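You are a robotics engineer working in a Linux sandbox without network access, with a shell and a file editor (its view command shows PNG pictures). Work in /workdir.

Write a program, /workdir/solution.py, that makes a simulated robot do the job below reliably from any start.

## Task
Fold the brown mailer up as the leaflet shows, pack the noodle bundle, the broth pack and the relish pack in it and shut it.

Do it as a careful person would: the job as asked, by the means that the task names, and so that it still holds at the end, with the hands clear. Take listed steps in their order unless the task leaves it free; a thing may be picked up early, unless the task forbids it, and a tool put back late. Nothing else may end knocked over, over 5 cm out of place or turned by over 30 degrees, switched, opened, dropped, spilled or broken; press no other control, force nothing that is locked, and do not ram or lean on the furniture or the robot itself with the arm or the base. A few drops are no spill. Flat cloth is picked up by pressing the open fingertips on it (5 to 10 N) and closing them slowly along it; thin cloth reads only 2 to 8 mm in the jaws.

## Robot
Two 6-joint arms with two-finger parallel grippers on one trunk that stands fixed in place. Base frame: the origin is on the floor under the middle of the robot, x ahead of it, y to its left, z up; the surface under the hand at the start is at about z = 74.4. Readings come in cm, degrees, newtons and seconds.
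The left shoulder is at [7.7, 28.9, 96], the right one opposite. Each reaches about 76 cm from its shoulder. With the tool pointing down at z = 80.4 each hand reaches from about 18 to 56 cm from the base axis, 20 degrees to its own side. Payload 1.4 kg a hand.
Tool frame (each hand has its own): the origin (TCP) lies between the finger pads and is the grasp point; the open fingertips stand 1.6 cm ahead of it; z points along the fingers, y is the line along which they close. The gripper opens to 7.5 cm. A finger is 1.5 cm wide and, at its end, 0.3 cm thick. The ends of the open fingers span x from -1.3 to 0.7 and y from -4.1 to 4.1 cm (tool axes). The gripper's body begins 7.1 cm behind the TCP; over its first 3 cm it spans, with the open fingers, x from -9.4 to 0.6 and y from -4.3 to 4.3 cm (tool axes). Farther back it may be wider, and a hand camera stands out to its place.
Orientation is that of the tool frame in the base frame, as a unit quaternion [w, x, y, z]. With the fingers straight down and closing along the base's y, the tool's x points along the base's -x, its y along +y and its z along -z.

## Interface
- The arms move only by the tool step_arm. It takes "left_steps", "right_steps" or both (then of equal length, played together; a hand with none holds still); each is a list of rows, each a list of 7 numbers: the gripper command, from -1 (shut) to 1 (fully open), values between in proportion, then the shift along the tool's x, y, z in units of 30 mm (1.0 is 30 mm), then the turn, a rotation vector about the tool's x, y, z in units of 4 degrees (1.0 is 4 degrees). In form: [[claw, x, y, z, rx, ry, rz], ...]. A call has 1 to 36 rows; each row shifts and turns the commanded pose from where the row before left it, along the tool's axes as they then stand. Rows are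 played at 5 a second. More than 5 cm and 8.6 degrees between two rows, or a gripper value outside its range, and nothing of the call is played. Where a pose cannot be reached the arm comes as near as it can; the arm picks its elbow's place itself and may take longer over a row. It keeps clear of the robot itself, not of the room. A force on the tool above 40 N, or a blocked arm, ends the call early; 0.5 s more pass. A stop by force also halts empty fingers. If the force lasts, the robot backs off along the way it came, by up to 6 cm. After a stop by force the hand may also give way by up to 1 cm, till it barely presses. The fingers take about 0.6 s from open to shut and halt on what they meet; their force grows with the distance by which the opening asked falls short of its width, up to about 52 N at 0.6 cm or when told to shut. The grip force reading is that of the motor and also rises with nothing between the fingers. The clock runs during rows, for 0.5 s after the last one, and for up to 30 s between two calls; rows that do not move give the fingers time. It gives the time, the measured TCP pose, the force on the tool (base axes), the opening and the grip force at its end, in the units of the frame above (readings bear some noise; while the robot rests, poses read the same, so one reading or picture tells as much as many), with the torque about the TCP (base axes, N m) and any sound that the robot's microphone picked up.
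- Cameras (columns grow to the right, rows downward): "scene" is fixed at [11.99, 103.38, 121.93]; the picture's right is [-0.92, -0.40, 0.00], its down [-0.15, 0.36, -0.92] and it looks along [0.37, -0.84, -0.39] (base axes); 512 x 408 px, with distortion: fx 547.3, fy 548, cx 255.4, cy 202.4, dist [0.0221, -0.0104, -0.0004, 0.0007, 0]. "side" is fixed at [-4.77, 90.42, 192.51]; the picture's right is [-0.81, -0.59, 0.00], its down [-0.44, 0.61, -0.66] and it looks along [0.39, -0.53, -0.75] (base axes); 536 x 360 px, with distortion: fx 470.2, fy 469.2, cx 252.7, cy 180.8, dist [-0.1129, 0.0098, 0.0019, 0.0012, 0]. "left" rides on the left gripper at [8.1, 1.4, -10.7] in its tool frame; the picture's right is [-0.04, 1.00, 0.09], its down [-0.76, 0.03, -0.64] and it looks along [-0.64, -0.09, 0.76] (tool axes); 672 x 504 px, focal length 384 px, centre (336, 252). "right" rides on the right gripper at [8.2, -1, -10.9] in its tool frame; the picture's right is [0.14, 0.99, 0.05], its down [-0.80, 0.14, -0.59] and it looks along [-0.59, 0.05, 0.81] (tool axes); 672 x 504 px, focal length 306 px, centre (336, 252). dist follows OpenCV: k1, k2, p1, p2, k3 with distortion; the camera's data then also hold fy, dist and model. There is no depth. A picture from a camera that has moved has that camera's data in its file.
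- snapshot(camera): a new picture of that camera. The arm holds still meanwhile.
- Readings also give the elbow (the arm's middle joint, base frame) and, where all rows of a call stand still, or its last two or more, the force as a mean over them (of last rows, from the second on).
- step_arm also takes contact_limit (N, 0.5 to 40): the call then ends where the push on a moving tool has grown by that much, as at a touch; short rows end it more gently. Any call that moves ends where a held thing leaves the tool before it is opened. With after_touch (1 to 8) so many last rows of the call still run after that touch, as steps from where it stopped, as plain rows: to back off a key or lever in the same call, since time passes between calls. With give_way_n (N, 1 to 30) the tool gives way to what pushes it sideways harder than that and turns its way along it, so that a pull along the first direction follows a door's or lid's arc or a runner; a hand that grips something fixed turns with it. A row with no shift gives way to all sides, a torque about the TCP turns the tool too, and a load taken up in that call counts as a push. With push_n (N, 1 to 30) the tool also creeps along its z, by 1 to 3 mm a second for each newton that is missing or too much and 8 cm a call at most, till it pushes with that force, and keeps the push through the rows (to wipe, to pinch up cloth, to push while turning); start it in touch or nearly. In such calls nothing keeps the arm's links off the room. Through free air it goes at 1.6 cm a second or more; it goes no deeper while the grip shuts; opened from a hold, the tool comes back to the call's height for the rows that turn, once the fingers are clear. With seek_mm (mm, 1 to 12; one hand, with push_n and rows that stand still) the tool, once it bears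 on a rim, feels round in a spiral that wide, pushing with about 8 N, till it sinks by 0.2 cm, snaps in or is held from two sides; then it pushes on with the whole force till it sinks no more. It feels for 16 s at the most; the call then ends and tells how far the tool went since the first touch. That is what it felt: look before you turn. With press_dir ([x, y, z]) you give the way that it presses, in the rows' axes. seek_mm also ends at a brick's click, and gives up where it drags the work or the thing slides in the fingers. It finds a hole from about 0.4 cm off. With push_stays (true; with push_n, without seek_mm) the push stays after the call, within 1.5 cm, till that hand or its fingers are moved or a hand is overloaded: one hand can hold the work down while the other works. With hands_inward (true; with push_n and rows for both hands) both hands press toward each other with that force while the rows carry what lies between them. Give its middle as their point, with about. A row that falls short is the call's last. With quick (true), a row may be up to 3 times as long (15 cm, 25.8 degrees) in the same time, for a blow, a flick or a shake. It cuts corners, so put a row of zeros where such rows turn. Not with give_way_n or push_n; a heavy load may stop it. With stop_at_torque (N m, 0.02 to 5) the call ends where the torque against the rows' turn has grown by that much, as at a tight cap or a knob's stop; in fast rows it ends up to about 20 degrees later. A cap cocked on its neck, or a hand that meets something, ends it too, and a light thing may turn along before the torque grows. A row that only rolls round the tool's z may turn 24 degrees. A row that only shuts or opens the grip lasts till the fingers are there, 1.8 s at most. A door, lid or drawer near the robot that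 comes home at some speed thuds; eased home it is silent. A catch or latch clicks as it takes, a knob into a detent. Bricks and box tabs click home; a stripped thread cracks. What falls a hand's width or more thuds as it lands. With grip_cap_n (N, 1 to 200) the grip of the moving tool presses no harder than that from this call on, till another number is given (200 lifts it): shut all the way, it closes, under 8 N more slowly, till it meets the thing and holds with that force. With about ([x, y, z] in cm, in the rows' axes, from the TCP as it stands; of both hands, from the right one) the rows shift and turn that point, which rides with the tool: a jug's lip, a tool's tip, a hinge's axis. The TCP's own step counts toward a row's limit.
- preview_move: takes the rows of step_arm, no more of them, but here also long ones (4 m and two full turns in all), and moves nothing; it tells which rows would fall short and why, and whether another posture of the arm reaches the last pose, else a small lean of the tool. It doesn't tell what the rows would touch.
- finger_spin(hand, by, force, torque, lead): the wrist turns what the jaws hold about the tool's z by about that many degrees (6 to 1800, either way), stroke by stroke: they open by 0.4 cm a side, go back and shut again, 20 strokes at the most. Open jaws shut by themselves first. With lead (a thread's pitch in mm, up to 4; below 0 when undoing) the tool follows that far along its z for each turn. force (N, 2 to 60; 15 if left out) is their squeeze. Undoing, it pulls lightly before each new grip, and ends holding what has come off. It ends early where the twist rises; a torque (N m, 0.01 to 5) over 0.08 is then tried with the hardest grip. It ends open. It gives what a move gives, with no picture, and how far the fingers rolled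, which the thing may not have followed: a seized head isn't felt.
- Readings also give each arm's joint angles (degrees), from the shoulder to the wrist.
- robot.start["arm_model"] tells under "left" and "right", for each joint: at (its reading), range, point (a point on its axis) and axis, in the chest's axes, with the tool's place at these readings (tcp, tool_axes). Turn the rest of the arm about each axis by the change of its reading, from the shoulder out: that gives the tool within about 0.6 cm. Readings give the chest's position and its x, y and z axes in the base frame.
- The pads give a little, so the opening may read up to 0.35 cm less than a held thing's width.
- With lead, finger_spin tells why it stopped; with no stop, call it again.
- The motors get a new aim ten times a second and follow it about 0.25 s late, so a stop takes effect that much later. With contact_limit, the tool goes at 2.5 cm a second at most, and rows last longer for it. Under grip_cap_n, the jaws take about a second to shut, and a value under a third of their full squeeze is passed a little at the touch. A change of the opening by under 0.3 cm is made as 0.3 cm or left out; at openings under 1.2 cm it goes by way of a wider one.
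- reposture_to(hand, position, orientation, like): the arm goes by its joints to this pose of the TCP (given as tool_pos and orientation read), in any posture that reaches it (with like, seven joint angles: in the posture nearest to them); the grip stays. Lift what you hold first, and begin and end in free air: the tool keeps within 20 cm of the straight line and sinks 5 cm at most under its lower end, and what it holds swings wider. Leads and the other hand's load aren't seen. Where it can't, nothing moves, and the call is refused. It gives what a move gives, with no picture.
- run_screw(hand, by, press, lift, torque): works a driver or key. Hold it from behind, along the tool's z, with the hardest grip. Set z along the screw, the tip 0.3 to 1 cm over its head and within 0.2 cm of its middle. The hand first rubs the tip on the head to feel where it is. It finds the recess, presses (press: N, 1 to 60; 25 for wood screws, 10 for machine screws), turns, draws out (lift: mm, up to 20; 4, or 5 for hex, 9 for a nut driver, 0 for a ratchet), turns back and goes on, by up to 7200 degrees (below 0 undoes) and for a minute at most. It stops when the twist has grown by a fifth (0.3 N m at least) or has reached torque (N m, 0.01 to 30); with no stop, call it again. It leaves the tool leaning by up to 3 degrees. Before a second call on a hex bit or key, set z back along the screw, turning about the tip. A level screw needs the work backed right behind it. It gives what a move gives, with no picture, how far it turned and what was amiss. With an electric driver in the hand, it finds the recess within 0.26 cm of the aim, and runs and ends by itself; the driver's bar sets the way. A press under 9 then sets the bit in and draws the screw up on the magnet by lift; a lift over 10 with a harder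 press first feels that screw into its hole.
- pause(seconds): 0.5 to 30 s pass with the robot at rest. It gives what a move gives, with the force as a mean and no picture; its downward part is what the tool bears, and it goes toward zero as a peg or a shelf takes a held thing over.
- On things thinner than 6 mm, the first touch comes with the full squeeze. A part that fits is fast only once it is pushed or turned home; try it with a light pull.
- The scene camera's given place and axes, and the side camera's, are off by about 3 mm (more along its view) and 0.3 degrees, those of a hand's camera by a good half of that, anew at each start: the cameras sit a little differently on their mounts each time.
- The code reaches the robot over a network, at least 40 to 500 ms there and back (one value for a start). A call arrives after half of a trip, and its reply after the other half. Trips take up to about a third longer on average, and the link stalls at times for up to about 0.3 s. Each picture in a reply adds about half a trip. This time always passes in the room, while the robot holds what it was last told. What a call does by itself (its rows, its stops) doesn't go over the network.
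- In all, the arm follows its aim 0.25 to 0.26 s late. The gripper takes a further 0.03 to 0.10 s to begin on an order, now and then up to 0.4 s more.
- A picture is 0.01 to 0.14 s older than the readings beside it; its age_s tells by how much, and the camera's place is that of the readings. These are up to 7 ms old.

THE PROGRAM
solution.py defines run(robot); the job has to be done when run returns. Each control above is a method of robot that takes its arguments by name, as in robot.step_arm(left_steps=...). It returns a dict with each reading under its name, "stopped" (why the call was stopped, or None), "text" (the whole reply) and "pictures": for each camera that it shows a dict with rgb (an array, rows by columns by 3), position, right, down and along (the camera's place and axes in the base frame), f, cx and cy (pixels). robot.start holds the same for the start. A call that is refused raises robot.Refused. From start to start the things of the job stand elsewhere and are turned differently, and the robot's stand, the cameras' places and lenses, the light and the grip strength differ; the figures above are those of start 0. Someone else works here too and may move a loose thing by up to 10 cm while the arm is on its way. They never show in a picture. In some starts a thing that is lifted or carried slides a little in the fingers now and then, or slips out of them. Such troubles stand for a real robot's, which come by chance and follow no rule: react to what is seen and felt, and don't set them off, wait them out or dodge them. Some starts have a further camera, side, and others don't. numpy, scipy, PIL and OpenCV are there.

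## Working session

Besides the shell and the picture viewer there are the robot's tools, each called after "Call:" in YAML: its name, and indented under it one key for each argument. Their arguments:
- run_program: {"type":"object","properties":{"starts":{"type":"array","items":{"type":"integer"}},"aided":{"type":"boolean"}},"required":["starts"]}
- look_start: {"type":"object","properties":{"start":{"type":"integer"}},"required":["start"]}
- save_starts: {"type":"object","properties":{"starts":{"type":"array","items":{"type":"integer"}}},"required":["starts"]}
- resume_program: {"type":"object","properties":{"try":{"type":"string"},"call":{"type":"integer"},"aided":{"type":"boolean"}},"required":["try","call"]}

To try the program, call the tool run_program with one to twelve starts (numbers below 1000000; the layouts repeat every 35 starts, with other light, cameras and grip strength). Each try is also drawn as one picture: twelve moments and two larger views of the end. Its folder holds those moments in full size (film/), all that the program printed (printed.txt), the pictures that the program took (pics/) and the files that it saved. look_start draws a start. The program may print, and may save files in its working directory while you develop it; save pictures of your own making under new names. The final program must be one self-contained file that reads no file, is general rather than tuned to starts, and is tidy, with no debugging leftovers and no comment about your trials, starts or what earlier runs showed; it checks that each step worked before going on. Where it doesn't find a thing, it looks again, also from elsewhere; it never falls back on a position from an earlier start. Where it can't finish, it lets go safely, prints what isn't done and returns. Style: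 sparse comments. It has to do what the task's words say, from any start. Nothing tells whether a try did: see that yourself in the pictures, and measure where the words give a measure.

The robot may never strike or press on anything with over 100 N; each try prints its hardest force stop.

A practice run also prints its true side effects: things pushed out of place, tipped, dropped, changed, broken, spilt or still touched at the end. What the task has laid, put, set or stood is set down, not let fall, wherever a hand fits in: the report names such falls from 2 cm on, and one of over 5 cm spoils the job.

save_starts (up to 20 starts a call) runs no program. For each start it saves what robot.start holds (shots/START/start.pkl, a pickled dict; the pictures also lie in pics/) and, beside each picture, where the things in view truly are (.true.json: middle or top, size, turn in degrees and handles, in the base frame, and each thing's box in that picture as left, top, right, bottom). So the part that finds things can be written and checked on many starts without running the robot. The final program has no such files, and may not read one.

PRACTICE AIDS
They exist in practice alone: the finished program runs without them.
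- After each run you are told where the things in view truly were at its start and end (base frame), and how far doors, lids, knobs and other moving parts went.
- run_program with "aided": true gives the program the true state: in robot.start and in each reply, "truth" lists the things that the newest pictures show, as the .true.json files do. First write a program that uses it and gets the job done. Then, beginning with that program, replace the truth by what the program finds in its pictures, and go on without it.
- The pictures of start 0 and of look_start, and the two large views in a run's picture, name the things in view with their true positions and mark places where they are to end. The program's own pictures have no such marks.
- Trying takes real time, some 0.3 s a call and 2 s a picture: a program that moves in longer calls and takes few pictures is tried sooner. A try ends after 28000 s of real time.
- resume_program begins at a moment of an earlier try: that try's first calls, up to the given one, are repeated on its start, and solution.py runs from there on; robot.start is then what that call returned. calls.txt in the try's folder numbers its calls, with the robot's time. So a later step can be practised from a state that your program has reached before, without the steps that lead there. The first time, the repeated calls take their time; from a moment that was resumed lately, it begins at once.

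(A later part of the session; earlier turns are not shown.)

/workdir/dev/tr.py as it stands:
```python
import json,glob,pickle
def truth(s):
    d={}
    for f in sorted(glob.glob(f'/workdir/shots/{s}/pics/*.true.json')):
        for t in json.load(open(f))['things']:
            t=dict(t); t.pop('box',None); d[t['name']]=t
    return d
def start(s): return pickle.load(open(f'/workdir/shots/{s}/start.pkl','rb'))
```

View /tmp/a.png

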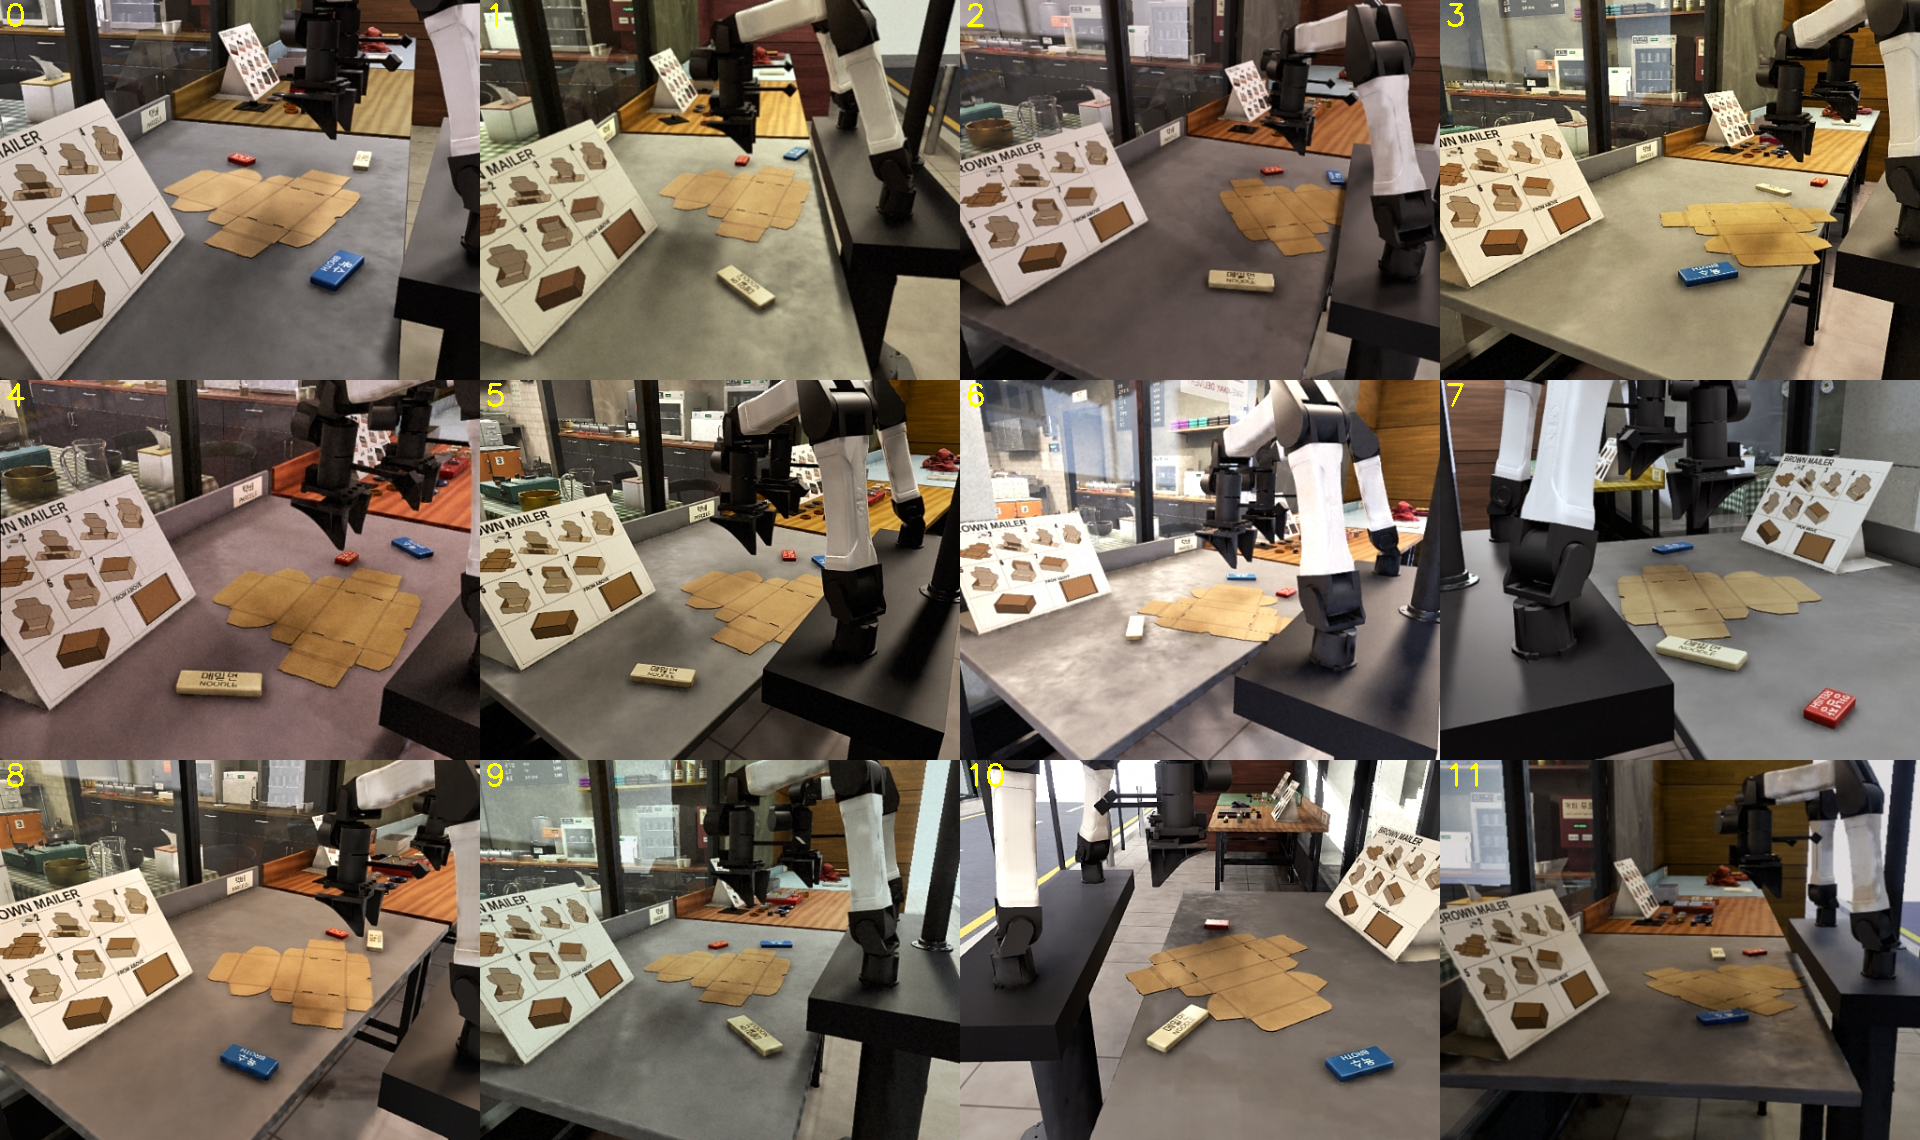

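```bash
cd /workdir/dev; python3 -c "
from tr import *
import numpy as np, collections
acc=collections.defaultdict(list)
for s in range(35):
    d=truth(s); m=d['brown mailer']; c=np.array(m['centre'])
    if 'brown mailer left inner wall' in d and 'brown mailer right inner wall' in d:
        v=np.array(d['brown mailer right inner wall']['centre'])-d['brown mailer left inner wall']['centre']; a=np.arctan2(v[1],v[0])
    else: continue
    R=np.array([[np.cos(a),-np.sin(a),0],[np.sin(a),np.cos(a),0],[0,0,1]])
    for n,t in d.items():
        if 'pivot' in t:
            acc[n].append(np.r_[R.T@(t['centre']-c),R.T@(t['pivot']-c),R.T@t['axis'],R.T@(t['handles'][0]-c) if 'handles' in t else [0,0,0],t['now'],t['shut_open']])
        if 'inside' in n: acc[n].append(np.r_[R.T@(t['top']-c),t['size']])
np.set_printoptions(precision=2,suppress=True,linewidth=200)
for n,v in sorted(acc.items()): print(n[13:].ljust(17),len(v),np.mean(v,0),np.std(v,0).max().round(2))
"
python3 - <<'E'
import sys; sys.path.insert(0,'/workdir/dev')
from tr import *
import cv2,numpy as np
ims=[]
for s in [2,3,6,11,12,14,20,21,23,27,30,33]:
    st=start(s); im=cv2.resize(st['pictures']['side']['rgb'],(480,322)); cv2.putText(im,str(s),(5,25),0,1,(255,255,0),2); ims.append(im)
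g=np.vstack([np.hstack(ims[i*4:i*4+4]) for i in range(3)])
cv2.imwrite('/tmp/a.png',g[:,:,::-1])
E
pip list 2>/dev/null; which gcc g++ clang
```

```text
back wall         12 [-0.02  9.07  0.   -0.01  5.93  0.    1.   -0.    0.    0.    0.    0.    0.   90.    0.  ] 0.05
front wall        15 [-0.01 -9.03  0.    0.01 -5.9   0.   -1.   -0.    0.    0.    0.    0.    0.   90.    0.  ] 0.04
inside            17 [-0.01  0.4   0.16 16.2   9.1 ] 0.05
left back ear     14 [-12.61   8.92   0.    -9.99   9.13   0.    -0.     1.     0.   -14.69   8.52   0.     0.    90.     0.  ] 0.05
left front ear    16 [-12.62  -8.92   0.   -10.    -9.12   0.    -0.     1.     0.   -14.69  -8.52   0.     0.    90.     0.  ] 0.05
left inner wall   17 [-20.41   0.01   0.   -17.31   0.     0.    -0.     1.     0.   -22.74  -0.01   0.     0.    90.     0.  ] 0.05
left lid wing     1 [-11.59  17.96   0.    -9.26  17.82   0.     0.01   1.     0.   -13.85  19.26   0.     0.    90.     0.  ] 0.0
left outer wall   16 [-13.5    0.01   0.   -10.34  -0.01   0.    -0.     1.     0.     0.     0.     0.     0.    90.     0.  ] 0.05
left wall top     17 [-17.     0.01   0.   -16.63   0.     0.    -0.     1.     0.     0.     0.     0.     0.    90.     0.  ] 0.04
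lid               1 [-0.05 18.01  0.   -0.05 12.23  0.    0.99 -0.    0.    0.    0.    0.    0.   90.    0.  ] 0.0
right back ear    10 [12.64  8.91  0.    9.99  9.12  0.   -0.   -1.    0.   14.69  8.51  0.    0.   90.    0.  ] 0.05
right front ear   13 [12.62 -8.91  0.    9.99 -9.12  0.   -0.   -1.    0.   14.69 -8.52  0.    0.   90.    0.  ] 0.06
right inner wall  17 [20.42  0.01  0.   17.31  0.    0.    0.   -1.    0.   22.75  0.01  0.    0.   90.    0.  ] 0.04
right lid wing    5 [11.5  18.    0.    9.2  17.78  0.   -0.   -1.    0.   13.79 19.22  0.    0.   90.    0.  ] 0.05
right outer wall  17 [13.5   0.    0.   10.33  0.    0.    0.   -1.    0.    0.    0.    0.    0.   90.    0.  ] 0.04
right wall top    16 [16.98  0.    0.   16.63  0.01  0.   -0.   -1.    0.    0.    0.    0.    0.   90.    0.  ] 0.04which: no gcc in (/usr/local/sbin:/usr/local/bin:/usr/sbin:/usr/bin:/sbin:/bin)
which: no g++ in (/usr/local/sbin:/usr/local/bin:/usr/sbin:/usr/bin:/sbin:/bin)
which: no clang in (/usr/local/sbin:/usr/local/bin:/usr/sbin:/usr/bin:/sbin:/bin)
```

View /tmp/a.png

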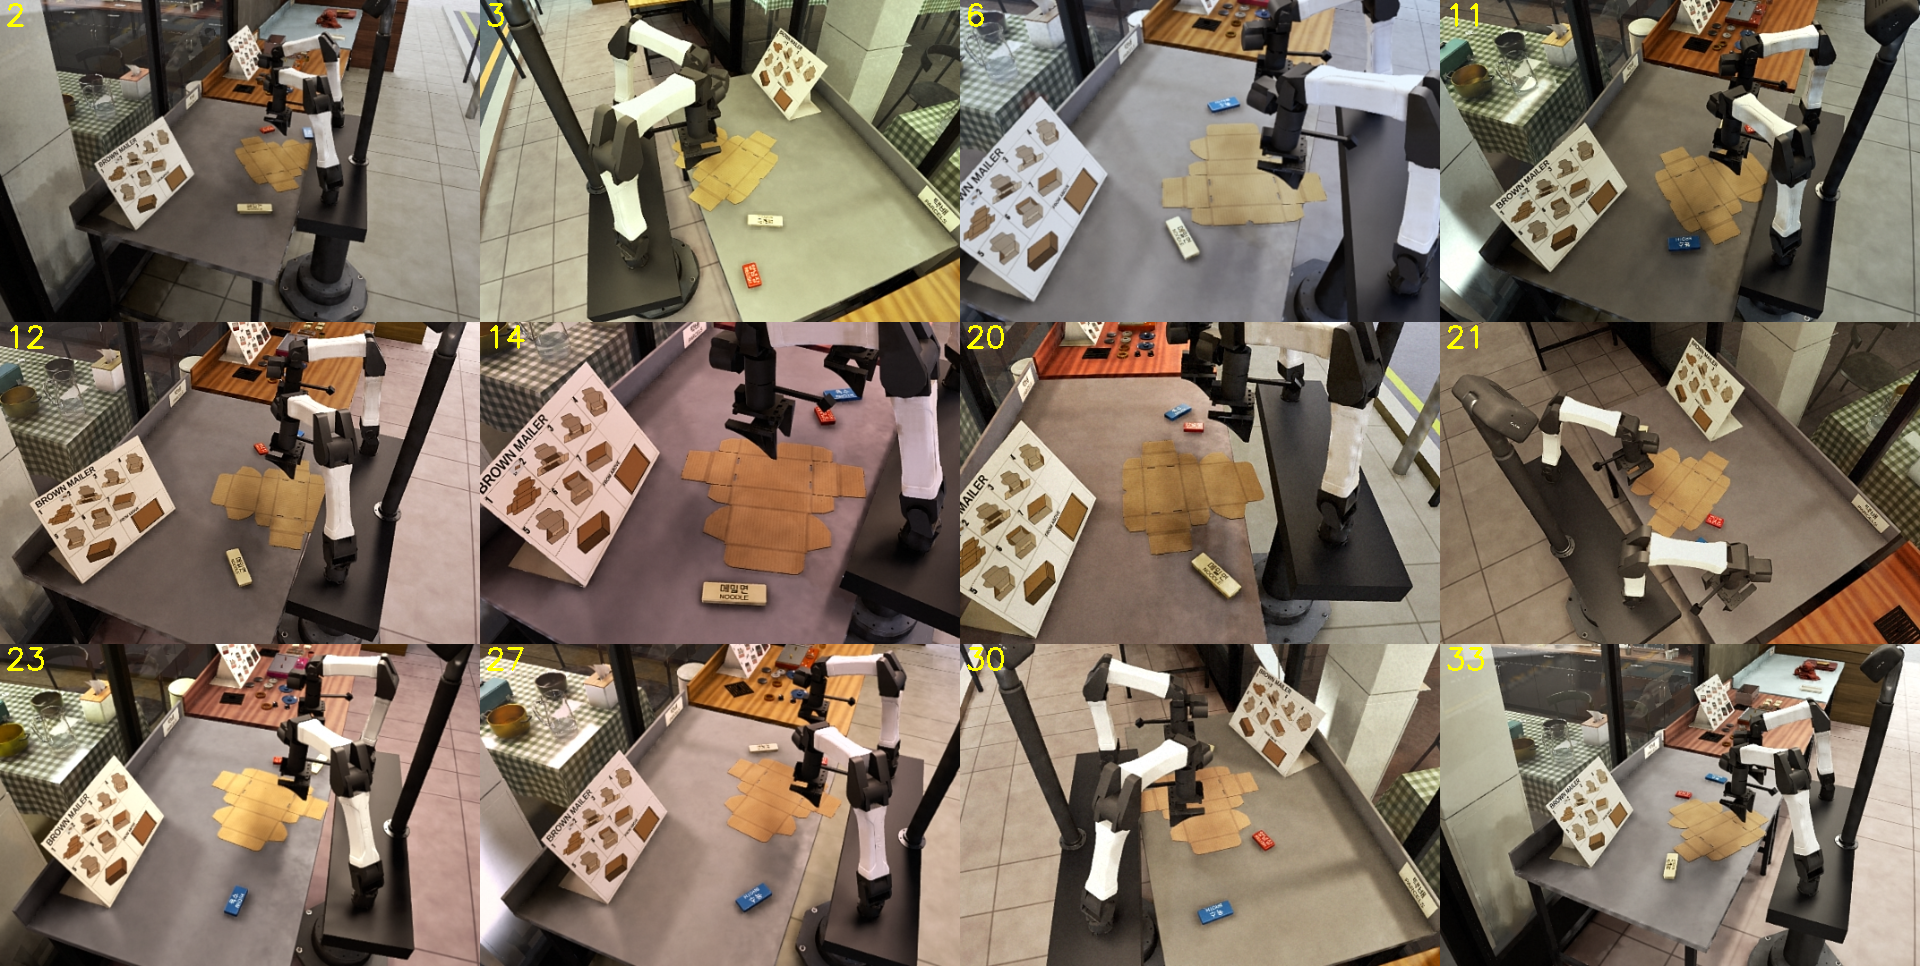

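```bash
cd /workdir; cat > dev/base0.py <<'E'
import numpy as np, cv2, pickle
from scipy.spatial.transform import Rotation as Rot
np.set_printoptions(precision=2,suppress=True,linewidth=200)
def pose(r,h):
    q=r[h+'_orientation']; return np.array(r[h+'_tool_pos'],float),Rot.from_quat([q[1],q[2],q[3],q[0]]).as_matrix()
def unit(v): v=np.array(v,float); return v/np.linalg.norm(v)
def frame(z,x):
    z=unit(z); x=np.array(x,float); x=unit(x-z*(x@z)); return np.c_[x,np.cross(z,x),z]
def rows(p0,R0,p1,R1,g,n=None):
    rv=Rot.from_matrix(R0.T@R1).as_rotvec()
    if n is None: n=int(max(1,np.ceil(np.linalg.norm(p1-p0)/3),np.ceil(np.degrees(np.linalg.norm(rv))/7)))
    out=[];R=R0
    for i in range(n):
        out.append([g,*(R.T@(p1-p0)/n/3),*(np.degrees(rv)/n/4)]); R=R@Rot.from_rotvec(rv/n).as_matrix()
    return [[float(v) for v in r] for r in out]
E
cat dev/base0.py > solution.py; cat >> solution.py <<'E'
def run(robot):
    r=robot.start
    print([k for k in r], dir(robot))
    cmd={h:pose(r,h) for h in ('left','right')}
    def go(h,p,R,g=1):
        p=np.array(p,float)
        r=robot.step_arm(**{h+'_steps':rows(*cmd[h],p,R,g)}); cmd[h]=(p,R)
        q,Q=pose(r,h); print(h,'err',q-p,np.degrees(Rot.from_matrix(Q@R.T).as_rotvec()),r['stopped'],r[h+'_ft_force'],r['clock'],list(r['pictures']))
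        return r
    D=frame([0,0,-1],[-1,0,0])
    r=go('left',[35,20,95],D); print(r['text']); print(r.get('truth'))
    for i in range(3): go('left',[35,20,95],D)
    for i in range(6): go('left',[35,20,95+.2*(i+1)],D)
    for i in range(6): go('left',[35+.2*(i+1),20,96.2],D)
    r=go('left',[52,32,104],frame([0.8,0.45,-0.1],[0,0,1]))
    print(r['text'])
    r=robot.snapshot(camera='left'); print(r['text']); print(r.keys())
    robot.snapshot(camera='side')
    print(robot.preview_move(left_steps=[[1,0,0,10,0,0,0]]))
E
```

```text
(no output)
```

Call:
run_program:
  starts: [0]
  aided: true

```text
start 0: the program ran to its end; ended at 19 s after 20 calls; force stops 0; side effects: none; picture: runs/003_start0/film.png
truly, at the start (base frame, cm): brown mailer middle [43.9, 5.0, 74.6], turned -100.0 degrees; noodle bundle middle [34.5, -29.9, 75.2], turned 96.0 degrees; brown mailer inside top [44.3, 4.9, 74.7], turned -100.0 degrees; broth pack middle [27.3, 27.5, 75.2], turned 77.0 degrees; relish pack middle [64.7, -17.4, 75.3], turned 162.0 degrees; brown mailer front wall middle [35.0, 6.5, 74.6], turned to 0.0 degrees (shut 90.0, open 0.0); brown mailer right inner wall middle [40.6, -15.2, 74.6], turned to 0.0 degrees (shut 90.0, open 0.0); brown mailer left front ear middle [37.2, 18.9, 74.6], turned to -0.0 degrees (shut 90.0, open 0.0); brown mailer right wall top middle [41.1, -11.8, 74.6], turned to 0.0 degrees (shut 90.0, open 0.0); brown mailer right outer wall middle [41.7, -8.3, 74.6], turned to -0.0 degrees (shut 90.0, open 0.0); brown mailer right front ear middle [33.1, -6.0, 74.6], turned to -0.0 degrees (shut 90.0, open 0.0); brown mailer left outer wall middle [46.2, 18.3, 74.6], turned to -0.0 degrees (shut 90.0, open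 0.0); brown mailer left wall top middle [46.8, 21.7, 74.6], turned to 0.0 degrees (shut 90.0, open 0.0); brown mailer right back ear middle [50.6, -9.0, 74.6], turned to 0.0 degrees (shut 90.0, open 0.0); brown mailer left inner wall middle [47.3, 25.1, 74.6], turned to 0.0 degrees (shut 90.0, open 0.0); brown mailer back wall middle [52.9, 3.5, 74.6], turned to -0.0 degrees (shut 90.0, open 0.0)
truly, at the end (base frame, cm): brown mailer middle [43.9, 5.0, 74.6], turned -100.0 degrees; noodle bundle middle [34.5, -29.9, 75.2], turned 96.0 degrees; brown mailer inside top [44.3, 4.9, 74.7], turned -100.0 degrees; broth pack middle [27.3, 27.5, 75.2], turned 77.0 degrees; relish pack middle [64.7, -17.4, 75.3], turned 162.0 degrees; brown mailer right inner wall middle [40.6, -15.2, 74.6], turned to 0.0 degrees (shut 90.0, open 0.0); brown mailer left front ear middle [37.2, 18.9, 74.6], turned to -0.0 degrees (shut 90.0, open 0.0); brown mailer right wall top middle [41.1, -11.8, 74.6], turned to 0.0 degrees (shut 90.0, open 0.0); brown mailer left wall top middle [46.8, 21.7, 74.6], turned to 0.0 degrees (shut 90.0, open 0.0); brown mailer left outer wall middle [46.2, 18.3, 74.6], turned to -0.0 degrees (shut 90.0, open 0.0); brown mailer left inner wall middle [47.3, 25.1, 74.6], turned to 0.0 degrees (shut 90.0, open 0.0); brown mailer right outer wall middle [41.7, -8.3, 74.6], turned to -0.0 degrees (shut 90.0, open 0.0); brown mailer right front ear middle [33.1, -6.0, 74.6], turned to -0.0 degrees (shut 90.0, open 0.0); brown mailer left back ear middle [54.8, 15.9, 74.6], turned to 0.0 degrees (shut 90.0, open 0.0); brown mailer front wall middle [35.0, 6.5, 74.6], turned to 0.0 degrees (shut 90.0, open 0.0); brown mailer right back ear middle [50.6, -9.0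, 74.6], turned to 0.0 degrees (shut 90.0, open 0.0)
truly, parts that move: brown mailer front wall turns from 90 (shut) to 0 (open) degrees: 0 at the start, 0 to 0 on the way, 0 at the end; brown mailer right inner wall turns from 90 (shut) to 0 (open) degrees: 0 at the start, 0 to 0 on the way, 0 at the end; brown mailer left front ear turns from 90 (shut) to 0 (open) degrees: -0 at the start, -0 to -0 on the way, -0 at the end; brown mailer right wall top turns from 90 (shut) to 0 (open) degrees: 0 at the start, 0 to 0 on the way, 0 at the end; brown mailer right outer wall turns from 90 (shut) to 0 (open) degrees: -0 at the start, -0 to -0 on the way, -0 at the end; brown mailer right front ear turns from 90 (shut) to 0 (open) degrees: -0 at the start, -0 to -0 on the way, -0 at the end; brown mailer left outer wall turns from 90 (shut) to 0 (open) degrees: -0 at the start, -0 to -0 on the way, -0 at the end; brown mailer left wall top turns from 90 (shut) to 0 (open) degrees: 0 at the start, 0 to 0 on the way, 0 at the end
th pack', 'centre': [27.3, 27.5, 75.2], 'size': [11.2, 4.9, 1.5], 'yaw': 77.0, 'tilt': 0, 'foot_top_z': [74.4, 75.9]}, {'name': 'relish pack', 'centre': [64.7, -17.4, 75.3], 'size': [7.0, 4.2, 1.7], 'yaw': 162.0, 'tilt': 0, 'foot_top_z': [74.4, 76.1]}, {'name': 'brown mailer right inner wall', 'centre': [40.6, -15.2, 74.6], 'handles': [[40.2, -17.5, 74.6]], 'moves': 'turns', 'axis': [-0.99, 0.17, 0.0], 'pivot': [41.1, -12.1, 74.6], 'now': 0.0, 'shut_open': [90.0, 0.0]}, {'name': 'brown mailer left front ear', 'centre': [37.2, 18.9, 74.6], 'handles': [[38.0, 20.9, 74.6]], 'moves': 'turns', 'axis': [0.99, -0.17, 0.0], 'pivot': [36.6, 16.3, 74.6], 'now': -0.0, 'shut_open': [90.0, 0.0]}, {'name': 'brown mailer right wall top', 'centre': [41.1, -11.8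, 74.6], 'moves': 'turns', 'axis': [-0.99, 0.17, 0.0], 'pivot': [41.2, -11.4, 74.6], 'now': 0.0, 'shut_open': [90.0, 0.0]}, {'name': 'brown mailer left wall top', 'centre': [46.8, 21.7, 74.6], 'moves': 'turns', 'axis': [0.99, -0.17, 0.0], 'pivot': [46.7, 21.4, 74.6], 'now': 0.0, 'shut_open': [90.0, 0.0]}, {'name': 'brown mailer left outer wall', 'centre': [46.2, 18.3, 74.6], 'moves': 'turns', 'axis': [0.99, -0.17, 0.0], 'pivot': [45.6, 15.2, 74.6], 'now': -0.0, 'shut_open': [90.0, 0.0]}, {'name': 'brown mailer left inner wall', 'centre': [47.3, 25.1, 74.6], 'handles': [[47.7, 27.4, 74.6]], 'moves': 'turns', 'axis': [0.99, -0.17, 0.0], 'pivot': [46.8, 22.0, 74.6], 'now': 0.0, 'shut_open': [90.0, 0.0]}, {'name': 'brown mailer right outer wall', 'centre': [41.7, -8.3, 74.6], 'moves': 'turns', 'axis': [-0.99, 0.17, 0.0], 'pivot': [42.2, -5.2, 74.6], 'now': -0.0, 'shut_open': [90.0, 0.0]}, {'name': 'brown mailer right front ear', 'centre': [33.1, -6.0, 74.6], 'handles': [[33.1, -8.1, 74.6]], 'moves': 'turns', 'axis': [-0.99, 0.17, 0.0], 'pivot': [33.3, -3.4, 74.6], 'now': -0.0, 'shut_open': [90.0, 0.0]}, {'name': 'brown mailer left back ear', 'centre': [54.8, 15.9, 74.6], 'handles': [[54.8, 18.0, 74.6]], 'moves': 'turns', 'axis': [0.99, -0.17, 0.0], 'pivot': [54.6, 13.3, 74.6], 'now': 0.0, 'shut_open': [90.0, 0.0]}, {'name': 'brown mailer front wall', 'centre': [35.0, 6.5, 74.6], 'moves': 'turns', 'axis': [0.17, 0.99, 0.0], 'pivot': [38.1, 5.9, 74.6], 'now': 0.0, 'shut_open': [90.0, 0.0]}, {'name': 'brown mailer right back ear', 'centre': [50.6, -9.0, 74.6], 'handles': [[49.9, -10.9, 74.6]], 'moves': 'turns', 'axis': [-0.99, 0.17, 0.0], 'pivot': [51.3, -6.4, 74.6], 'now': 0.0, 'shut_open': [90.0, 0.0]}], 'pictures': {}}
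```

```bash
cd /workdir/runs/003_start0; ls . film pics | head -80; cut -c1-600 printed.txt; cat calls.txt | cut -c1-200 | head -30
```

```text
.:
calls.txt
film
film.png
pics
printed.txt
solution.py

film:
00_0s.png
01_0s.png
02_5s.png
03_5s.png
04_5s.png
05_11s.png
06_11s.png
07_18s.png
08_18s.png
09_18s.png
10_19s.png
11_19s.png

pics:
000_left.json
000_left.png
000_right.json
000_right.png
000_scene.json
000_scene.png
000_side.json
000_side.png
021_left.json
021_left.png
022_side.json
022_side.png
['stopped', 'text', 'clock', 'left_tool_pos', 'left_orientation', 'left_ft_force', 'left_wrist_torque', 'left_grip_width', 'left_grasp_force', 'left_joint angles', 'left_elbow', 'right_tool_pos', 'right_orientation', 'right_ft_force', 'right_wrist_torque', 'right_grip_width', 'right_grasp_force', 'right_joint angles', 'right_elbow', 'chest position', 'chest axes', 'truth', 'pictures', 'arm_model'] ['Refused', '__class__', '__copy__', '__deepcopy__', '__delattr__', '__dict__', '__dir__', '__doc__', '__eq__', '__firstlineno__', '__format__', '__ge__', '__getattr__', '__getattribute__', '__getsta
left err [ 0.02 -0.07 -0.14] [0.11 0.34 0.  ] None [0.9, -0.4, 0.5] 1.5 []
clock: 1.5
left_tool_pos: [35.02, 19.93, 94.86]
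left_orientation: [-0.003, 0.0, 1.0, 0.001]
left_ft_force: [0.9, -0.4, 0.5]
left_wrist_torque: [0.0, 0.01, 0.0]
left_grip_width: 7.5
left_grasp_force: 0.0
left_joint angles: [16.8, 17.5, 0.0, 91.5, 71.4, 90.0, 16.8]
left_elbow: [15.51, 27.12, 121.19]
right_tool_pos: [34.42, -19.37, 95.64]
right_orientation: [0.0, 0.001, 1.0, 0.002]
right_ft_force: [-0.2, -0.3, 0.1]
right_wrist_torque: [-0.03, -0.03, 0.01]
right_grip_width: 7.5
right_grasp_force: 0.0
right_joint angles: [17.9, 16.1, 0.0, 91.6, 72.3, 89.8, 18.0]
right_elbow: [14.88, -27.09, 121.41]
left joints allow a turn about the tool's z of: [140.0, -100.0]
chest position: [-0.0, -0.0, 96.0]
chest axes: [[1.0, 0.0, 0.0], [0.0, 1.0, 0.0], [0.0, 0.0, 1.0]]
[{'name': 'brown mailer', 'centre': [43.9, 5.0, 74.6], 'size': [20.6, 11.8, 0.3], 'yaw': -100.0, 'tilt': 0, 'foot_top_z': [74.4, 74.7]}, {'name': 'noodle bundle', 'centre': [34.5, -29.9, 75.2], 'size': [12.3, 4.0, 1.5], 'yaw': 96.0, 'tilt': 0, 'foot_top_z': [74.4, 75.9]}, {'name': 'brown mailer inside', 'top': [44.3, 4.9, 74.7], 'size': [16.2, 9.1], 'yaw': -100.0}, {'name': 'broth pack', 'centre': [27.3, 27.5, 75.2], 'size': [11.2, 4.9, 1.5], 'yaw': 77.0, 'tilt': 0, 'foot_top_z': [74.4, 75.9]}, {'name': 'relish pack', 'centre': [64.7, -17.4, 75.3], 'size': [7.0, 4.2, 1.7], 'yaw': 162.0, 'tilt'
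left err [ 0.03 -0.03 -0.14] [0.23 0.34 0.11] None [0.2, 0.1, 0.4] 2.5 []
left err [ 0.03 -0.04 -0.14] [0.23 0.34 0.11] None [1.5, -1.1, 1.6] 3.4 []
left err [ 0.03 -0.04 -0.14] [0.23 0.34 0.11] None [1.2, 0.5, 0.0] 4.4 []
left err [-0.03  0.   -0.3 ] [0.23 0.46 0.  ] None [-1.5, 0.3, -1.2] 5.4 []
left err [-0.04 -0.1  -0.33] [ 0.23  0.46 -0.23] None [0.2, 0.2, -2.1] 6.3 []
left err [ 0.   -0.02 -0.24] [0.11 0.34 0.  ] None [-2.2, 0.8, -1.4] 7.3 []
left err [ 0.02 -0.01 -0.33] [0.11 0.23 0.  ] None [-0.4, -0.1, -0.2] 8.3 []
left err [ 0.    0.01 -0.33] [0.23 0.34 0.  ] None [1.0, 0.0, -0.9] 9.2 []
left err [-0.05 -0.01 -0.37] [0.23 0.34 0.  ] None [0.4, 0.0, -0.7] 10.2 []
left err [-0.03  0.   -0.22] [0.11 0.   0.  ] None [-1.3, 0.1, -0.7] 11.2 []
left err [-0.01 -0.03  0.03] [ 0.   -0.46  0.  ] None [-0.3, 0.1, -0.8] 12.2 []
left err [-0.03 -0.08 -0.07] [ 0.   -0.34  0.  ] None [-0.9, -0.3, -0.4] 13.1 []
left err [-0.01 -0.11 -0.03] [ 0.   -0.34 -0.11] None [-3.1, 1.0, -1.5] 14.1 []
left err [-0.03 -0.03 -0.01] [ 0.   -0.34 -0.11] None [-1.4, -0.3, -0.8] 15.1 []
left err [-0.04 -0.09 -0.01] [ 0.   -0.34 -0.11] None [-1.5, 0.1, -0.8] 16.0 []
left err [-12.56 -10.06  -6.79] [-88.74 -22.96  95.21] None [-0.6, -0.8, -1.1] 17.8 []
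clock: 17.8
left_tool_pos: [39.44, 21.94, 97.21]
left_orientation: [-0.022, 0.169, 0.974, 0.149]
left_ft_force: [-0.6, -0.8, -1.1]
left_wrist_torque: [0.0, -0.05, 0.02]
left_grip_width: 7.5
left_grasp_force: 0.1
left_joint angles: [21.1, 31.3, 0.0, 69.0, 85.6, 106.3, 2.2]
left_elbow: [20.7, 24.29, 118.59]
left hand out of reach, approached as far as the arm can: row 5 (row 5: joint 4 at its end (1 is at the shoulder); short by 1.0 cm and 7.0 degrees)
right_tool_pos: [34.42, -19.37, 95.64]
right_orientation: [0.0, 0.001, 1.0, 0.002]
right_ft_force: [0.3, 0.2, -0.7]
right_wrist_torque: [0.0, 0.01, 0.0]
right_grip_width: 7.5
right_grasp_force: 0.1
right_joint angles: [17.9, 16.1, 0.0, 91.6, 72.3, 89.8, 18.0]
right_elbow: [14.88, -27.09, 121.41]
left joints allow a turn about the tool's z of: [120.0, -120.0]
chest position: [-0.0, -0.0, 96.0]
chest axes: [[1.0, 0.0, 0.0], [0.0, 1.0, 0.0], [0.0, 0.0, 1.0]]
taken
dict_keys(['stopped', 'text', 'taken', 'truth', 'pictures'])
{'stopped': None, 'text': 'every row is in reach', 'every row is in reach': '', 'truth': [{'name': 'brown mailer', 'centre': [43.9, 5.0, 74.6], 'size': [20.6, 11.8, 0.3], 'yaw': -100.0, 'tilt': 0, 'foot_top_z': [74.4, 74.7]}, {'name': 'noodle bundle', 'centre': [34.5, -29.9, 75.2], 'size': [12.3, 4.0, 1.5], 'yaw': 96.0, 'tilt': 0, 'foot_top_z': [74.4, 75.9]}, {'name': 'brown mailer inside', 'top': [44.3, 4.9, 74.7], 'size': [16.2, 9.1], 'yaw': -100.0}, {'name': 'broth pack', 'centre': [27.3, 27.5, 75.2], 'size': [11.2, 4.9, 1.5], 'yaw': 77.0, 'tilt': 0, 'foot_top_z': [74.4, 75.9]}, {'name': 'r
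1 1.5 s step_arm
2 2.5 s step_arm
3 3.4 s step_arm
4 4.4 s step_arm
5 5.4 s step_arm
6 6.3 s step_arm
7 7.3 s step_arm
8 8.3 s step_arm
9 9.2 s step_arm
10 10.2 s step_arm
11 11.2 s step_arm
12 12.2 s step_arm
13 13.1 s step_arm
14 14.1 s step_arm
15 15.1 s step_arm
16 16.0 s step_arm
17 17.8 s step_arm
18 18.1 s snapshot
19 18.5 s snapshot
20 18.9 s preview_move
```

```bash
cd /workdir; cat >> dev/base0.py <<'E'
SIGN={'left':1,'right':-1}
LIM=np.array([[-148,173],[-88,118],[2,175],[-88,88],[2,178],[-118,118]],float)
def ik(h,p,R):
    s=SIGN[h]; x,z=R[:,0],R[:,2]
    w=np.asarray(p)-16.63*z-4.39*x-[6,30*s,96]
    a=np.arctan2(w[1],w[0]); r=np.array([np.cos(a),np.sin(a),0]); n=np.array([-r[1],r[0],0])
    pit=np.arctan2(z@r,z[2])%(2*np.pi)
    d=np.sin(pit)*r+[0,0,np.cos(pit)]
    j=w-7.4*d; u,v=j@r-2.0,j[2]
    L=np.hypot(u,v); c=(L*L-26.4**2-25.22**2)/(2*26.4*25.22)
    if abs(c)>1: return None
    e=np.arccos(c); q2=np.arctan2(u,v)-np.arctan2(25.22*np.sin(e),26.4+25.22*c)
    q3=e+np.radians(13.76); q4=pit-q2-q3
    q5=np.pi/2+s*np.arcsin(np.clip(z@n,-1,1))
    x0=np.cross(n,d); q6=-s*np.arctan2(np.cross(x0,x)@z,x0@x)
    return np.degrees([-s*a,q2,q3,q4,q5,q6])
def fk(h,q):
    s=SIGN[h]; q=np.radians(q); a=-s*q[0]
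    r=np.array([np.cos(a),np.sin(a),0]); n=np.array([-r[1],r[0],0]); up=np.array([0,0,1.])
    dv=lambda t: np.sin(t)*r+np.cos(t)*up
    d=dv(q[1]+q[2]+q[3])
    w=np.array([6,30*s,96])+2*r+26.4*dv(q[1])+25.22*dv(q[1]+q[2]-np.radians(13.76))+7.4*d
    b=s*(q[4]-np.pi/2); z=np.cos(b)*d+np.sin(b)*n
    x0=np.cross(n,d); t=-s*q[5]; x=np.cos(t)*x0+np.sin(t)*np.cross(z,x0)
    return w+16.63*z+4.39*x,np.c_[x,np.cross(z,x),z]
def margin(h,p,R):
    q=ik(h,p,R)
    return -99 if q is None else min((q-LIM[:,0]).min(),(LIM[:,1]-q).min())
def jrows(h,a,b,g):
    qa,qb=ik(h,*a),ik(h,*b); print('  q',qb, margin(h,*b))
    n=1
    while True:
        P=[a]+[fk(h,qa+(qb-qa)*i/n) for i in range(1,n)]+[b]
        if all(np.linalg.norm(P[i][0]-P[i+1][0])<4 and Rot.from_matrix(P[i][1].T@P[i+1][1]).magnitude()<np.radians(8) for i in range(n)): break
        n+=1
    return [rows(*P[i],*P[i+1],g,1)[0] for i in range(n)]
E
cd dev; python3 -c "
from base0 import *
from tr import *
for s in (0,2,3,8,9):
  st=start(s)
  for h in SIGN:
    p,R=pose(st,h); q=np.delete(st[h+'_joint angles'],2); print(ik(h,p,R)-q, fk(h,q)[0]-p)
r={'left_tool_pos': [39.44, 21.94, 97.21],'left_orientation': [-0.022, 0.169, 0.974, 0.149]}
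print(ik('left',*pose(r,'left')),[21.1, 31.3, 0.0, 69.0, 85.6, 106.3, 2.2])
"
cd ..; cat dev/base0.py > solution.py; cat >> solution.py <<'E'
def run(robot):
    r=robot.start
    cmd={h:pose(r,h) for h in ('left','right')}
    log=[]
    def go(h,p,R,g=1):
        p=np.array(p,float); rr=jrows(h,cmd[h],(p,R),g)
        for i in range(0,len(rr),36): r=robot.step_arm(**{h+'_steps':rr[i:i+36]})
        cmd[h]=(p,R)
        r=robot.step_arm(**{h+'_steps':[[g,0,0,0,0,0,0]]*2})
        q,Q=pose(r,h); print(h,'err',q-p,np.degrees(Rot.from_matrix(Q@R.T).as_rotvec()),r['stopped'],r[h+'_ft_force'],r['clock'])
        return r
    def snap(r,c):
        log.append((r,c,robot.snapshot(camera=c)['pictures'][c]))
    r=go('left',[52,32,95],frame([0.15,0.1,-1],[-.85,-.5,0]),-1); snap(r,'left')
    r=go('left',[57,42,90],frame([0.15,0.1,-1],[-.85,-.5,0]),-1); snap(r,'left')
    r=go('left',[62,32,90],frame([0.15,0.1,-1],[-.85,-.5,0]),-1); snap(r,'left')
    r=go('left',[50,5,100],frame([0,0,-1],[-1,0,0]),-1); snap(r,'left')
    r=go('left',[38,12,84],frame([0,-.25,-1],[0,1,0]),-1)
    for g in (-1,1):
      for x in ([-1,0,0],[-.7,.7,0],[-.3,1,0],[0,-1,0]):
        r=go('right',[38,-10,84],frame([0,0,-1],x),g); snap(r,'left')
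    snap(r,'scene')
    pickle.dump(log,open('log.pkl','wb'))
E
```

```text
[ 0.01 -0.14  0.06 -0.06  0.11  0.1 ] [-0.01 -0.01 -0.05]
[-0.03 -0.07  0.   -0.   -0.02 -0.02] [-0.01  0.01 -0.03]
[ 0.01  0.06 -0.11  0.1  -0.03 -0.02] [ 0.01  0.01 -0.01]
[ 0.02 -0.03  0.06  0.04 -0.02  0.06] [ 0.04 -0.03  0.  ]
[-0.04 -0.02  0.03  0.02 -0.11 -0.08] [ 0.02 -0.   -0.01]
[-0.05 -0.03  0.12 -0.02 -0.04  0.04] [0.02 0.03 0.03]
[ 0.02 -0.01 -0.03  0.07  0.01 -0.01] [ 0.02 -0.   -0.02]
[-0.03 -0.01  0.04 -0.08  0.03 -0.  ] [0.01 0.03 0.01]
[ 0.04 -0.11  0.16 -0.03  0.04  0.05] [ 0.06 -0.01  0.01]
[ 0.    0.   -0.04 -0.05 -0.02 -0.03] [-0.02 -0.03 -0.01]
[ 21.07  31.33  69.05  85.6  106.29   2.24] [21.1, 31.3, 0.0, 69.0, 85.6, 106.3, 2.2]
```

Call:
run_program:
  starts: [0]

```text
start 0: the program crashed; ended at 4 s after 3 calls; force stops 0; side effects: none; picture: runs/004_start0/film.png
truly, at the start (base frame, cm): brown mailer middle [43.9, 5.0, 74.6], turned -100.0 degrees; noodle bundle middle [34.5, -29.9, 75.2], turned 96.0 degrees; brown mailer inside top [44.3, 4.9, 74.7], turned -100.0 degrees; broth pack middle [27.3, 27.5, 75.2], turned 77.0 degrees; relish pack middle [64.7, -17.4, 75.3], turned 162.0 degrees; brown mailer front wall middle [35.0, 6.5, 74.6], turned to 0.0 degrees (shut 90.0, open 0.0); brown mailer right inner wall middle [40.6, -15.2, 74.6], turned to 0.0 degrees (shut 90.0, open 0.0); brown mailer left front ear middle [37.2, 18.9, 74.6], turned to -0.0 degrees (shut 90.0, open 0.0); brown mailer right wall top middle [41.1, -11.8, 74.6], turned to 0.0 degrees (shut 90.0, open 0.0); brown mailer right outer wall middle [41.7, -8.3, 74.6], turned to -0.0 degrees (shut 90.0, open 0.0); brown mailer right front ear middle [33.1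, -6.0, 74.6], turned to -0.0 degrees (shut 90.0, open 0.0); brown mailer left outer wall middle [46.2, 18.3, 74.6], turned to -0.0 degrees (shut 90.0, open 0.0); brown mailer left wall top middle [46.8, 21.7, 74.6], turned to 0.0 degrees (shut 90.0, open 0.0); brown mailer right back ear middle [50.6, -9.0, 74.6], turned to 0.0 degrees (shut 90.0, open 0.0); brown mailer left inner wall middle [47.3, 25.1, 74.6], turned to 0.0 degrees (shut 90.0, open 0.0); brown mailer back wall middle [52.9, 3.5, 74.6], turned to -0.0 degrees (shut 90.0, open 0.0)
truly, at the end (base frame, cm): brown mailer middle [43.9, 5.0, 74.6], turned -100.0 degrees; noodle bundle middle [34.5, -29.9, 75.2], turned 96.0 degrees; brown mailer inside top [44.3, 4.9, 74.7], turned -100.0 degrees; broth pack middle [27.3, 27.5, 75.2], turned 77.0 degrees; relish pack middle [64.7, -17.4, 75.3], turned 162.0 degrees; brown mailer left inner wall middle [47.3, 25.1, 74.6], turned to 0.0 degrees (shut 90.0, open 0.0); brown mailer right inner wall middle [40.6, -15.2, 74.6], turned to 0.0 degrees (shut 90.0, open 0.0); brown mailer left wall top middle [46.8, 21.7, 74.6], turned to 0.0 degrees (shut 90.0, open 0.0); brown mailer right wall top middle [41.1, -11.8, 74.6], turned to 0.0 degrees (shut 90.0, open 0.0); mailer leaflet middle [65.1, 48.2, 87.7], turned -84.0 degrees; brown mailer left outer wall middle [46.2, 18.3, 74.6], turned to -0.0 degrees (shut 90.0, open 0.0); brown mailer right outer wall middle [41.7, -8.3, 74.6], turned to -0.0 degrees (shut 90.0, open 0.0); brown mailer right front ear middle [33.1, -6.0, 74.6], turned to -0.0 degrees (shut 90.0, open 0.0); brown mailer left back ear middle [54.8, 15.9, 74.6], turned to 0.0 degrees (shut 90.0, open 0.0); brown mailer left front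 ear middle [37.2, 18.9, 74.6], turned to -0.0 degrees (shut 90.0, open 0.0); brown mailer right back ear middle [50.6, -9.0, 74.6], turned to 0.0 degrees (shut 90.0, open 0.0)
truly, parts that move: brown mailer front wall turns from 90 (shut) to 0 (open) degrees: 0 at the start, 0 to 0 on the way, 0 at the end; brown mailer right inner wall turns from 90 (shut) to 0 (open) degrees: 0 at the start, 0 to 0 on the way, 0 at the end; brown mailer left front ear turns from 90 (shut) to 0 (open) degrees: -0 at the start, -0 to -0 on the way, -0 at the end; brown mailer right wall top turns from 90 (shut) to 0 (open) degrees: 0 at the start, 0 to 0 on the way, 0 at the end; brown mailer right outer wall turns from 90 (shut) to 0 (open) degrees: -0 at the start, -0 to -0 on the way, -0 at the end; brown mailer right front ear turns from 90 (shut) to 0 (open) degrees: -0 at the start, -0 to -0 on the way, -0 at the end; brown mailer left outer wall turns from 90 (shut) to 0 (open) degrees: -0 at the start, -0 to -0 on the way, -0 at the end; brown mailer left wall top turns from 90 (shut) to 0 (open) degrees: 0 at the start, 0 to 0 on the way, 0 at the end
  q [-3.08 48.19 42.15 80.84 95.18 26.93] 7.156282937586425
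left err [ 0.07 -0.1   0.08] [-0.41 -0.43  0.29] None [-1.9, -0.2, -0.8] 3.7
  q None -99
Traceback (most recent call last):
  File "solution.py", line 66, in run
    r=go('left',[57,42,90],frame([0.15,0.1,-1],[-.85,-.5,0]),-1); snap(r,'left')
  File "solution.py", line 57, in go
    p=np.array(p,float); rr=jrows(h,cmd[h],(p,R),g)
                            ~~~~~^^^^^^^^^^^^^^^^^^
  File "solution.py", line 48, in jrows
    P=[a]+[fk(h,qa+(qb-qa)*i/n) for i in range(1,n)]+[b]
                    ~~^~~
TypeError: unsupported operand type(s) for -: 'NoneType' and 'float'
```

```bash
cd /workdir; sed -i "s/\[52,32,95\],frame(\[0.15,0.1,-1\],\[-.85,-.5,0\]),-1/[46,46,92],frame([0.4,0.0,-1],[-1,0,0]),1/; s/\[57,42,90\],frame(\[0.15,0.1,-1\],\[-.85,-.5,0\]),-1/[57,53,88],frame([0.5,0.0,-1],[-1,0,0]),1/; s/\[62,32,90\],frame(\[0.15,0.1,-1\],\[-.85,-.5,0\]),-1/[58,41,88],frame([0.5,0.0,-1],[-1,0,0]),1/; s/\[50,5,100\]/[42,5,97]/" solution.py; tail -14 solution.py
```

```text
        q,Q=pose(r,h); print(h,'err',q-p,np.degrees(Rot.from_matrix(Q@R.T).as_rotvec()),r['stopped'],r[h+'_ft_force'],r['clock'])
        return r
    def snap(r,c):
        log.append((r,c,robot.snapshot(camera=c)['pictures'][c]))
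    r=go('left',[46,46,92],frame([0.4,0.0,-1],[-1,0,0]),1); snap(r,'left')
    r=go('left',[57,53,88],frame([0.5,0.0,-1],[-1,0,0]),1); snap(r,'left')
    r=go('left',[58,41,88],frame([0.5,0.0,-1],[-1,0,0]),1); snap(r,'left')
    r=go('left',[42,5,97],frame([0,0,-1],[-1,0,0]),-1); snap(r,'left')
    r=go('left',[38,12,84],frame([0,-.25,-1],[0,1,0]),-1)
    for g in (-1,1):
      for x in ([-1,0,0],[-.7,.7,0],[-.3,1,0],[0,-1,0]):
        r=go('right',[38,-10,84],frame([0,0,-1],x),g); snap(r,'left')
    snap(r,'scene')
    pickle.dump(log,open('log.pkl','wb'))
```

Call:
run_program:
  starts: [0]
  aided: true

```text
start 0: the program crashed; ended at 11 s after 9 calls; force stops 0; side effects: none; picture: runs/005_start0/film.png
truly, at the start (base frame, cm): brown mailer middle [43.9, 5.0, 74.6], turned -100.0 degrees; noodle bundle middle [34.5, -29.9, 75.2], turned 96.0 degrees; brown mailer inside top [44.3, 4.9, 74.7], turned -100.0 degrees; broth pack middle [27.3, 27.5, 75.2], turned 77.0 degrees; relish pack middle [64.7, -17.4, 75.3], turned 162.0 degrees; brown mailer front wall middle [35.0, 6.5, 74.6], turned to 0.0 degrees (shut 90.0, open 0.0); brown mailer right inner wall middle [40.6, -15.2, 74.6], turned to 0.0 degrees (shut 90.0, open 0.0); brown mailer left front ear middle [37.2, 18.9, 74.6], turned to -0.0 degrees (shut 90.0, open 0.0); brown mailer right wall top middle [41.1, -11.8, 74.6], turned to 0.0 degrees (shut 90.0, open 0.0); brown mailer right outer wall middle [41.7, -8.3, 74.6], turned to -0.0 degrees (shut 90.0, open 0.0); brown mailer right front ear middle [33.1, -6.0, 74.6], turned to -0.0 degrees (shut 90.0, open 0.0); brown mailer left outer wall middle [46.2, 18.3, 74.6], turned to -0.0 degrees (shut 90.0, open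 0.0); brown mailer left wall top middle [46.8, 21.7, 74.6], turned to 0.0 degrees (shut 90.0, open 0.0); brown mailer right back ear middle [50.6, -9.0, 74.6], turned to 0.0 degrees (shut 90.0, open 0.0); brown mailer left inner wall middle [47.3, 25.1, 74.6], turned to 0.0 degrees (shut 90.0, open 0.0); brown mailer back wall middle [52.9, 3.5, 74.6], turned to -0.0 degrees (shut 90.0, open 0.0)
truly, at the end (base frame, cm): brown mailer middle [43.9, 5.0, 74.6], turned -100.0 degrees; noodle bundle middle [34.5, -29.9, 75.2], turned 96.0 degrees; brown mailer inside top [44.3, 4.9, 74.7], turned -100.0 degrees; broth pack middle [27.3, 27.5, 75.2], turned 77.0 degrees; relish pack middle [64.7, -17.4, 75.3], turned 162.0 degrees; mailer leaflet middle [65.1, 48.2, 87.7], turned -84.0 degrees; brown mailer left inner wall middle [47.3, 25.1, 74.6], turned to 0.0 degrees (shut 90.0, open 0.0); brown mailer right inner wall middle [40.6, -15.2, 74.6], turned to 0.0 degrees (shut 90.0, open 0.0); brown mailer right wall top middle [41.1, -11.8, 74.6], turned to 0.0 degrees (shut 90.0, open 0.0); brown mailer right outer wall middle [41.7, -8.3, 74.6], turned to -0.0 degrees (shut 90.0, open 0.0); brown mailer left wall top middle [46.8, 21.7, 74.6], turned to 0.0 degrees (shut 90.0, open 0.0); brown mailer right front ear middle [33.1, -6.0, 74.6], turned to -0.0 degrees (shut 90.0, open 0.0); brown mailer left back ear middle [54.8, 15.9, 74.6], turned to 0.0 degrees (shut 90.0, open 0.0); brown mailer left outer wall middle [46.2, 18.3, 74.6], turned to -0.0 degrees (shut 90.0, open 0.0); brown mailer right back ear middle [50.6, -9.0, 74.6], turned to 0.0 degrees (shut 90.0, open 0.0); brown mailer left lid wing middle [63.6, 13.4, 74.6], turned to 0.0 degrees (shut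 90.0, open 0.0)
truly, parts that move: brown mailer front wall turns from 90 (shut) to 0 (open) degrees: 0 at the start, 0 to 0 on the way, 0 at the end; brown mailer right inner wall turns from 90 (shut) to 0 (open) degrees: 0 at the start, 0 to 0 on the way, 0 at the end; brown mailer left front ear turns from 90 (shut) to 0 (open) degrees: -0 at the start, -0 to -0 on the way, -0 at the end; brown mailer right wall top turns from 90 (shut) to 0 (open) degrees: 0 at the start, 0 to 0 on the way, 0 at the end; brown mailer right outer wall turns from 90 (shut) to 0 (open) degrees: -0 at the start, -0 to -0 on the way, -0 at the end; brown mailer right front ear turns from 90 (shut) to 0 (open) degrees: -0 at the start, -0 to -0 on the way, -0 at the end; brown mailer left outer wall turns from 90 (shut) to 0 (open) degrees: -0 at the start, -0 to -0 on the way, -0 at the end; brown mailer left wall top turns from 90 (shut) to 0 (open) degrees: 0 at the start, 0 to 0 on the way, 0 at the end
  q [-22.89  26.14  86.02  47.61  81.69 -21.4 ] 40.391971237453475
left err [-0.09  0.02  0.16] [0.43 0.01 0.2 ] None [-0.9, 0.3, 0.2] 4.3
  q [-25.84  58.8   40.62  56.36  78.76 -23.42] 31.644607234090202
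left err [0.07 0.02 0.21] [ 0.28 -0.4   0.3 ] None [-0.8, -1.1, -0.5] 7.6
  q [-12.78  47.22  62.1   44.69  84.32 -11.47] 43.310070415000816
left err [-0.15 -0.17 -0.55] [-0.31  0.55 -0.19] None [1.3, 0.9, 0.2] 10.8
  q None -99
Traceback (most recent call last):
  File "solution.py", line 68, in run
    r=go('left',[42,5,97],frame([0,0,-1],[-1,0,0]),-1); snap(r,'left')
  File "solution.py", line 57, in go
    p=np.array(p,float); rr=jrows(h,cmd[h],(p,R),g)
                            ~~~~~^^^^^^^^^^^^^^^^^^
  File "solution.py", line 48, in jrows
    P=[a]+[fk(h,qa+(qb-qa)*i/n) for i in range(1,n)]+[b]
                    ~~^~~
TypeError: unsupported operand type(s) for -: 'NoneType' and 'float'
```

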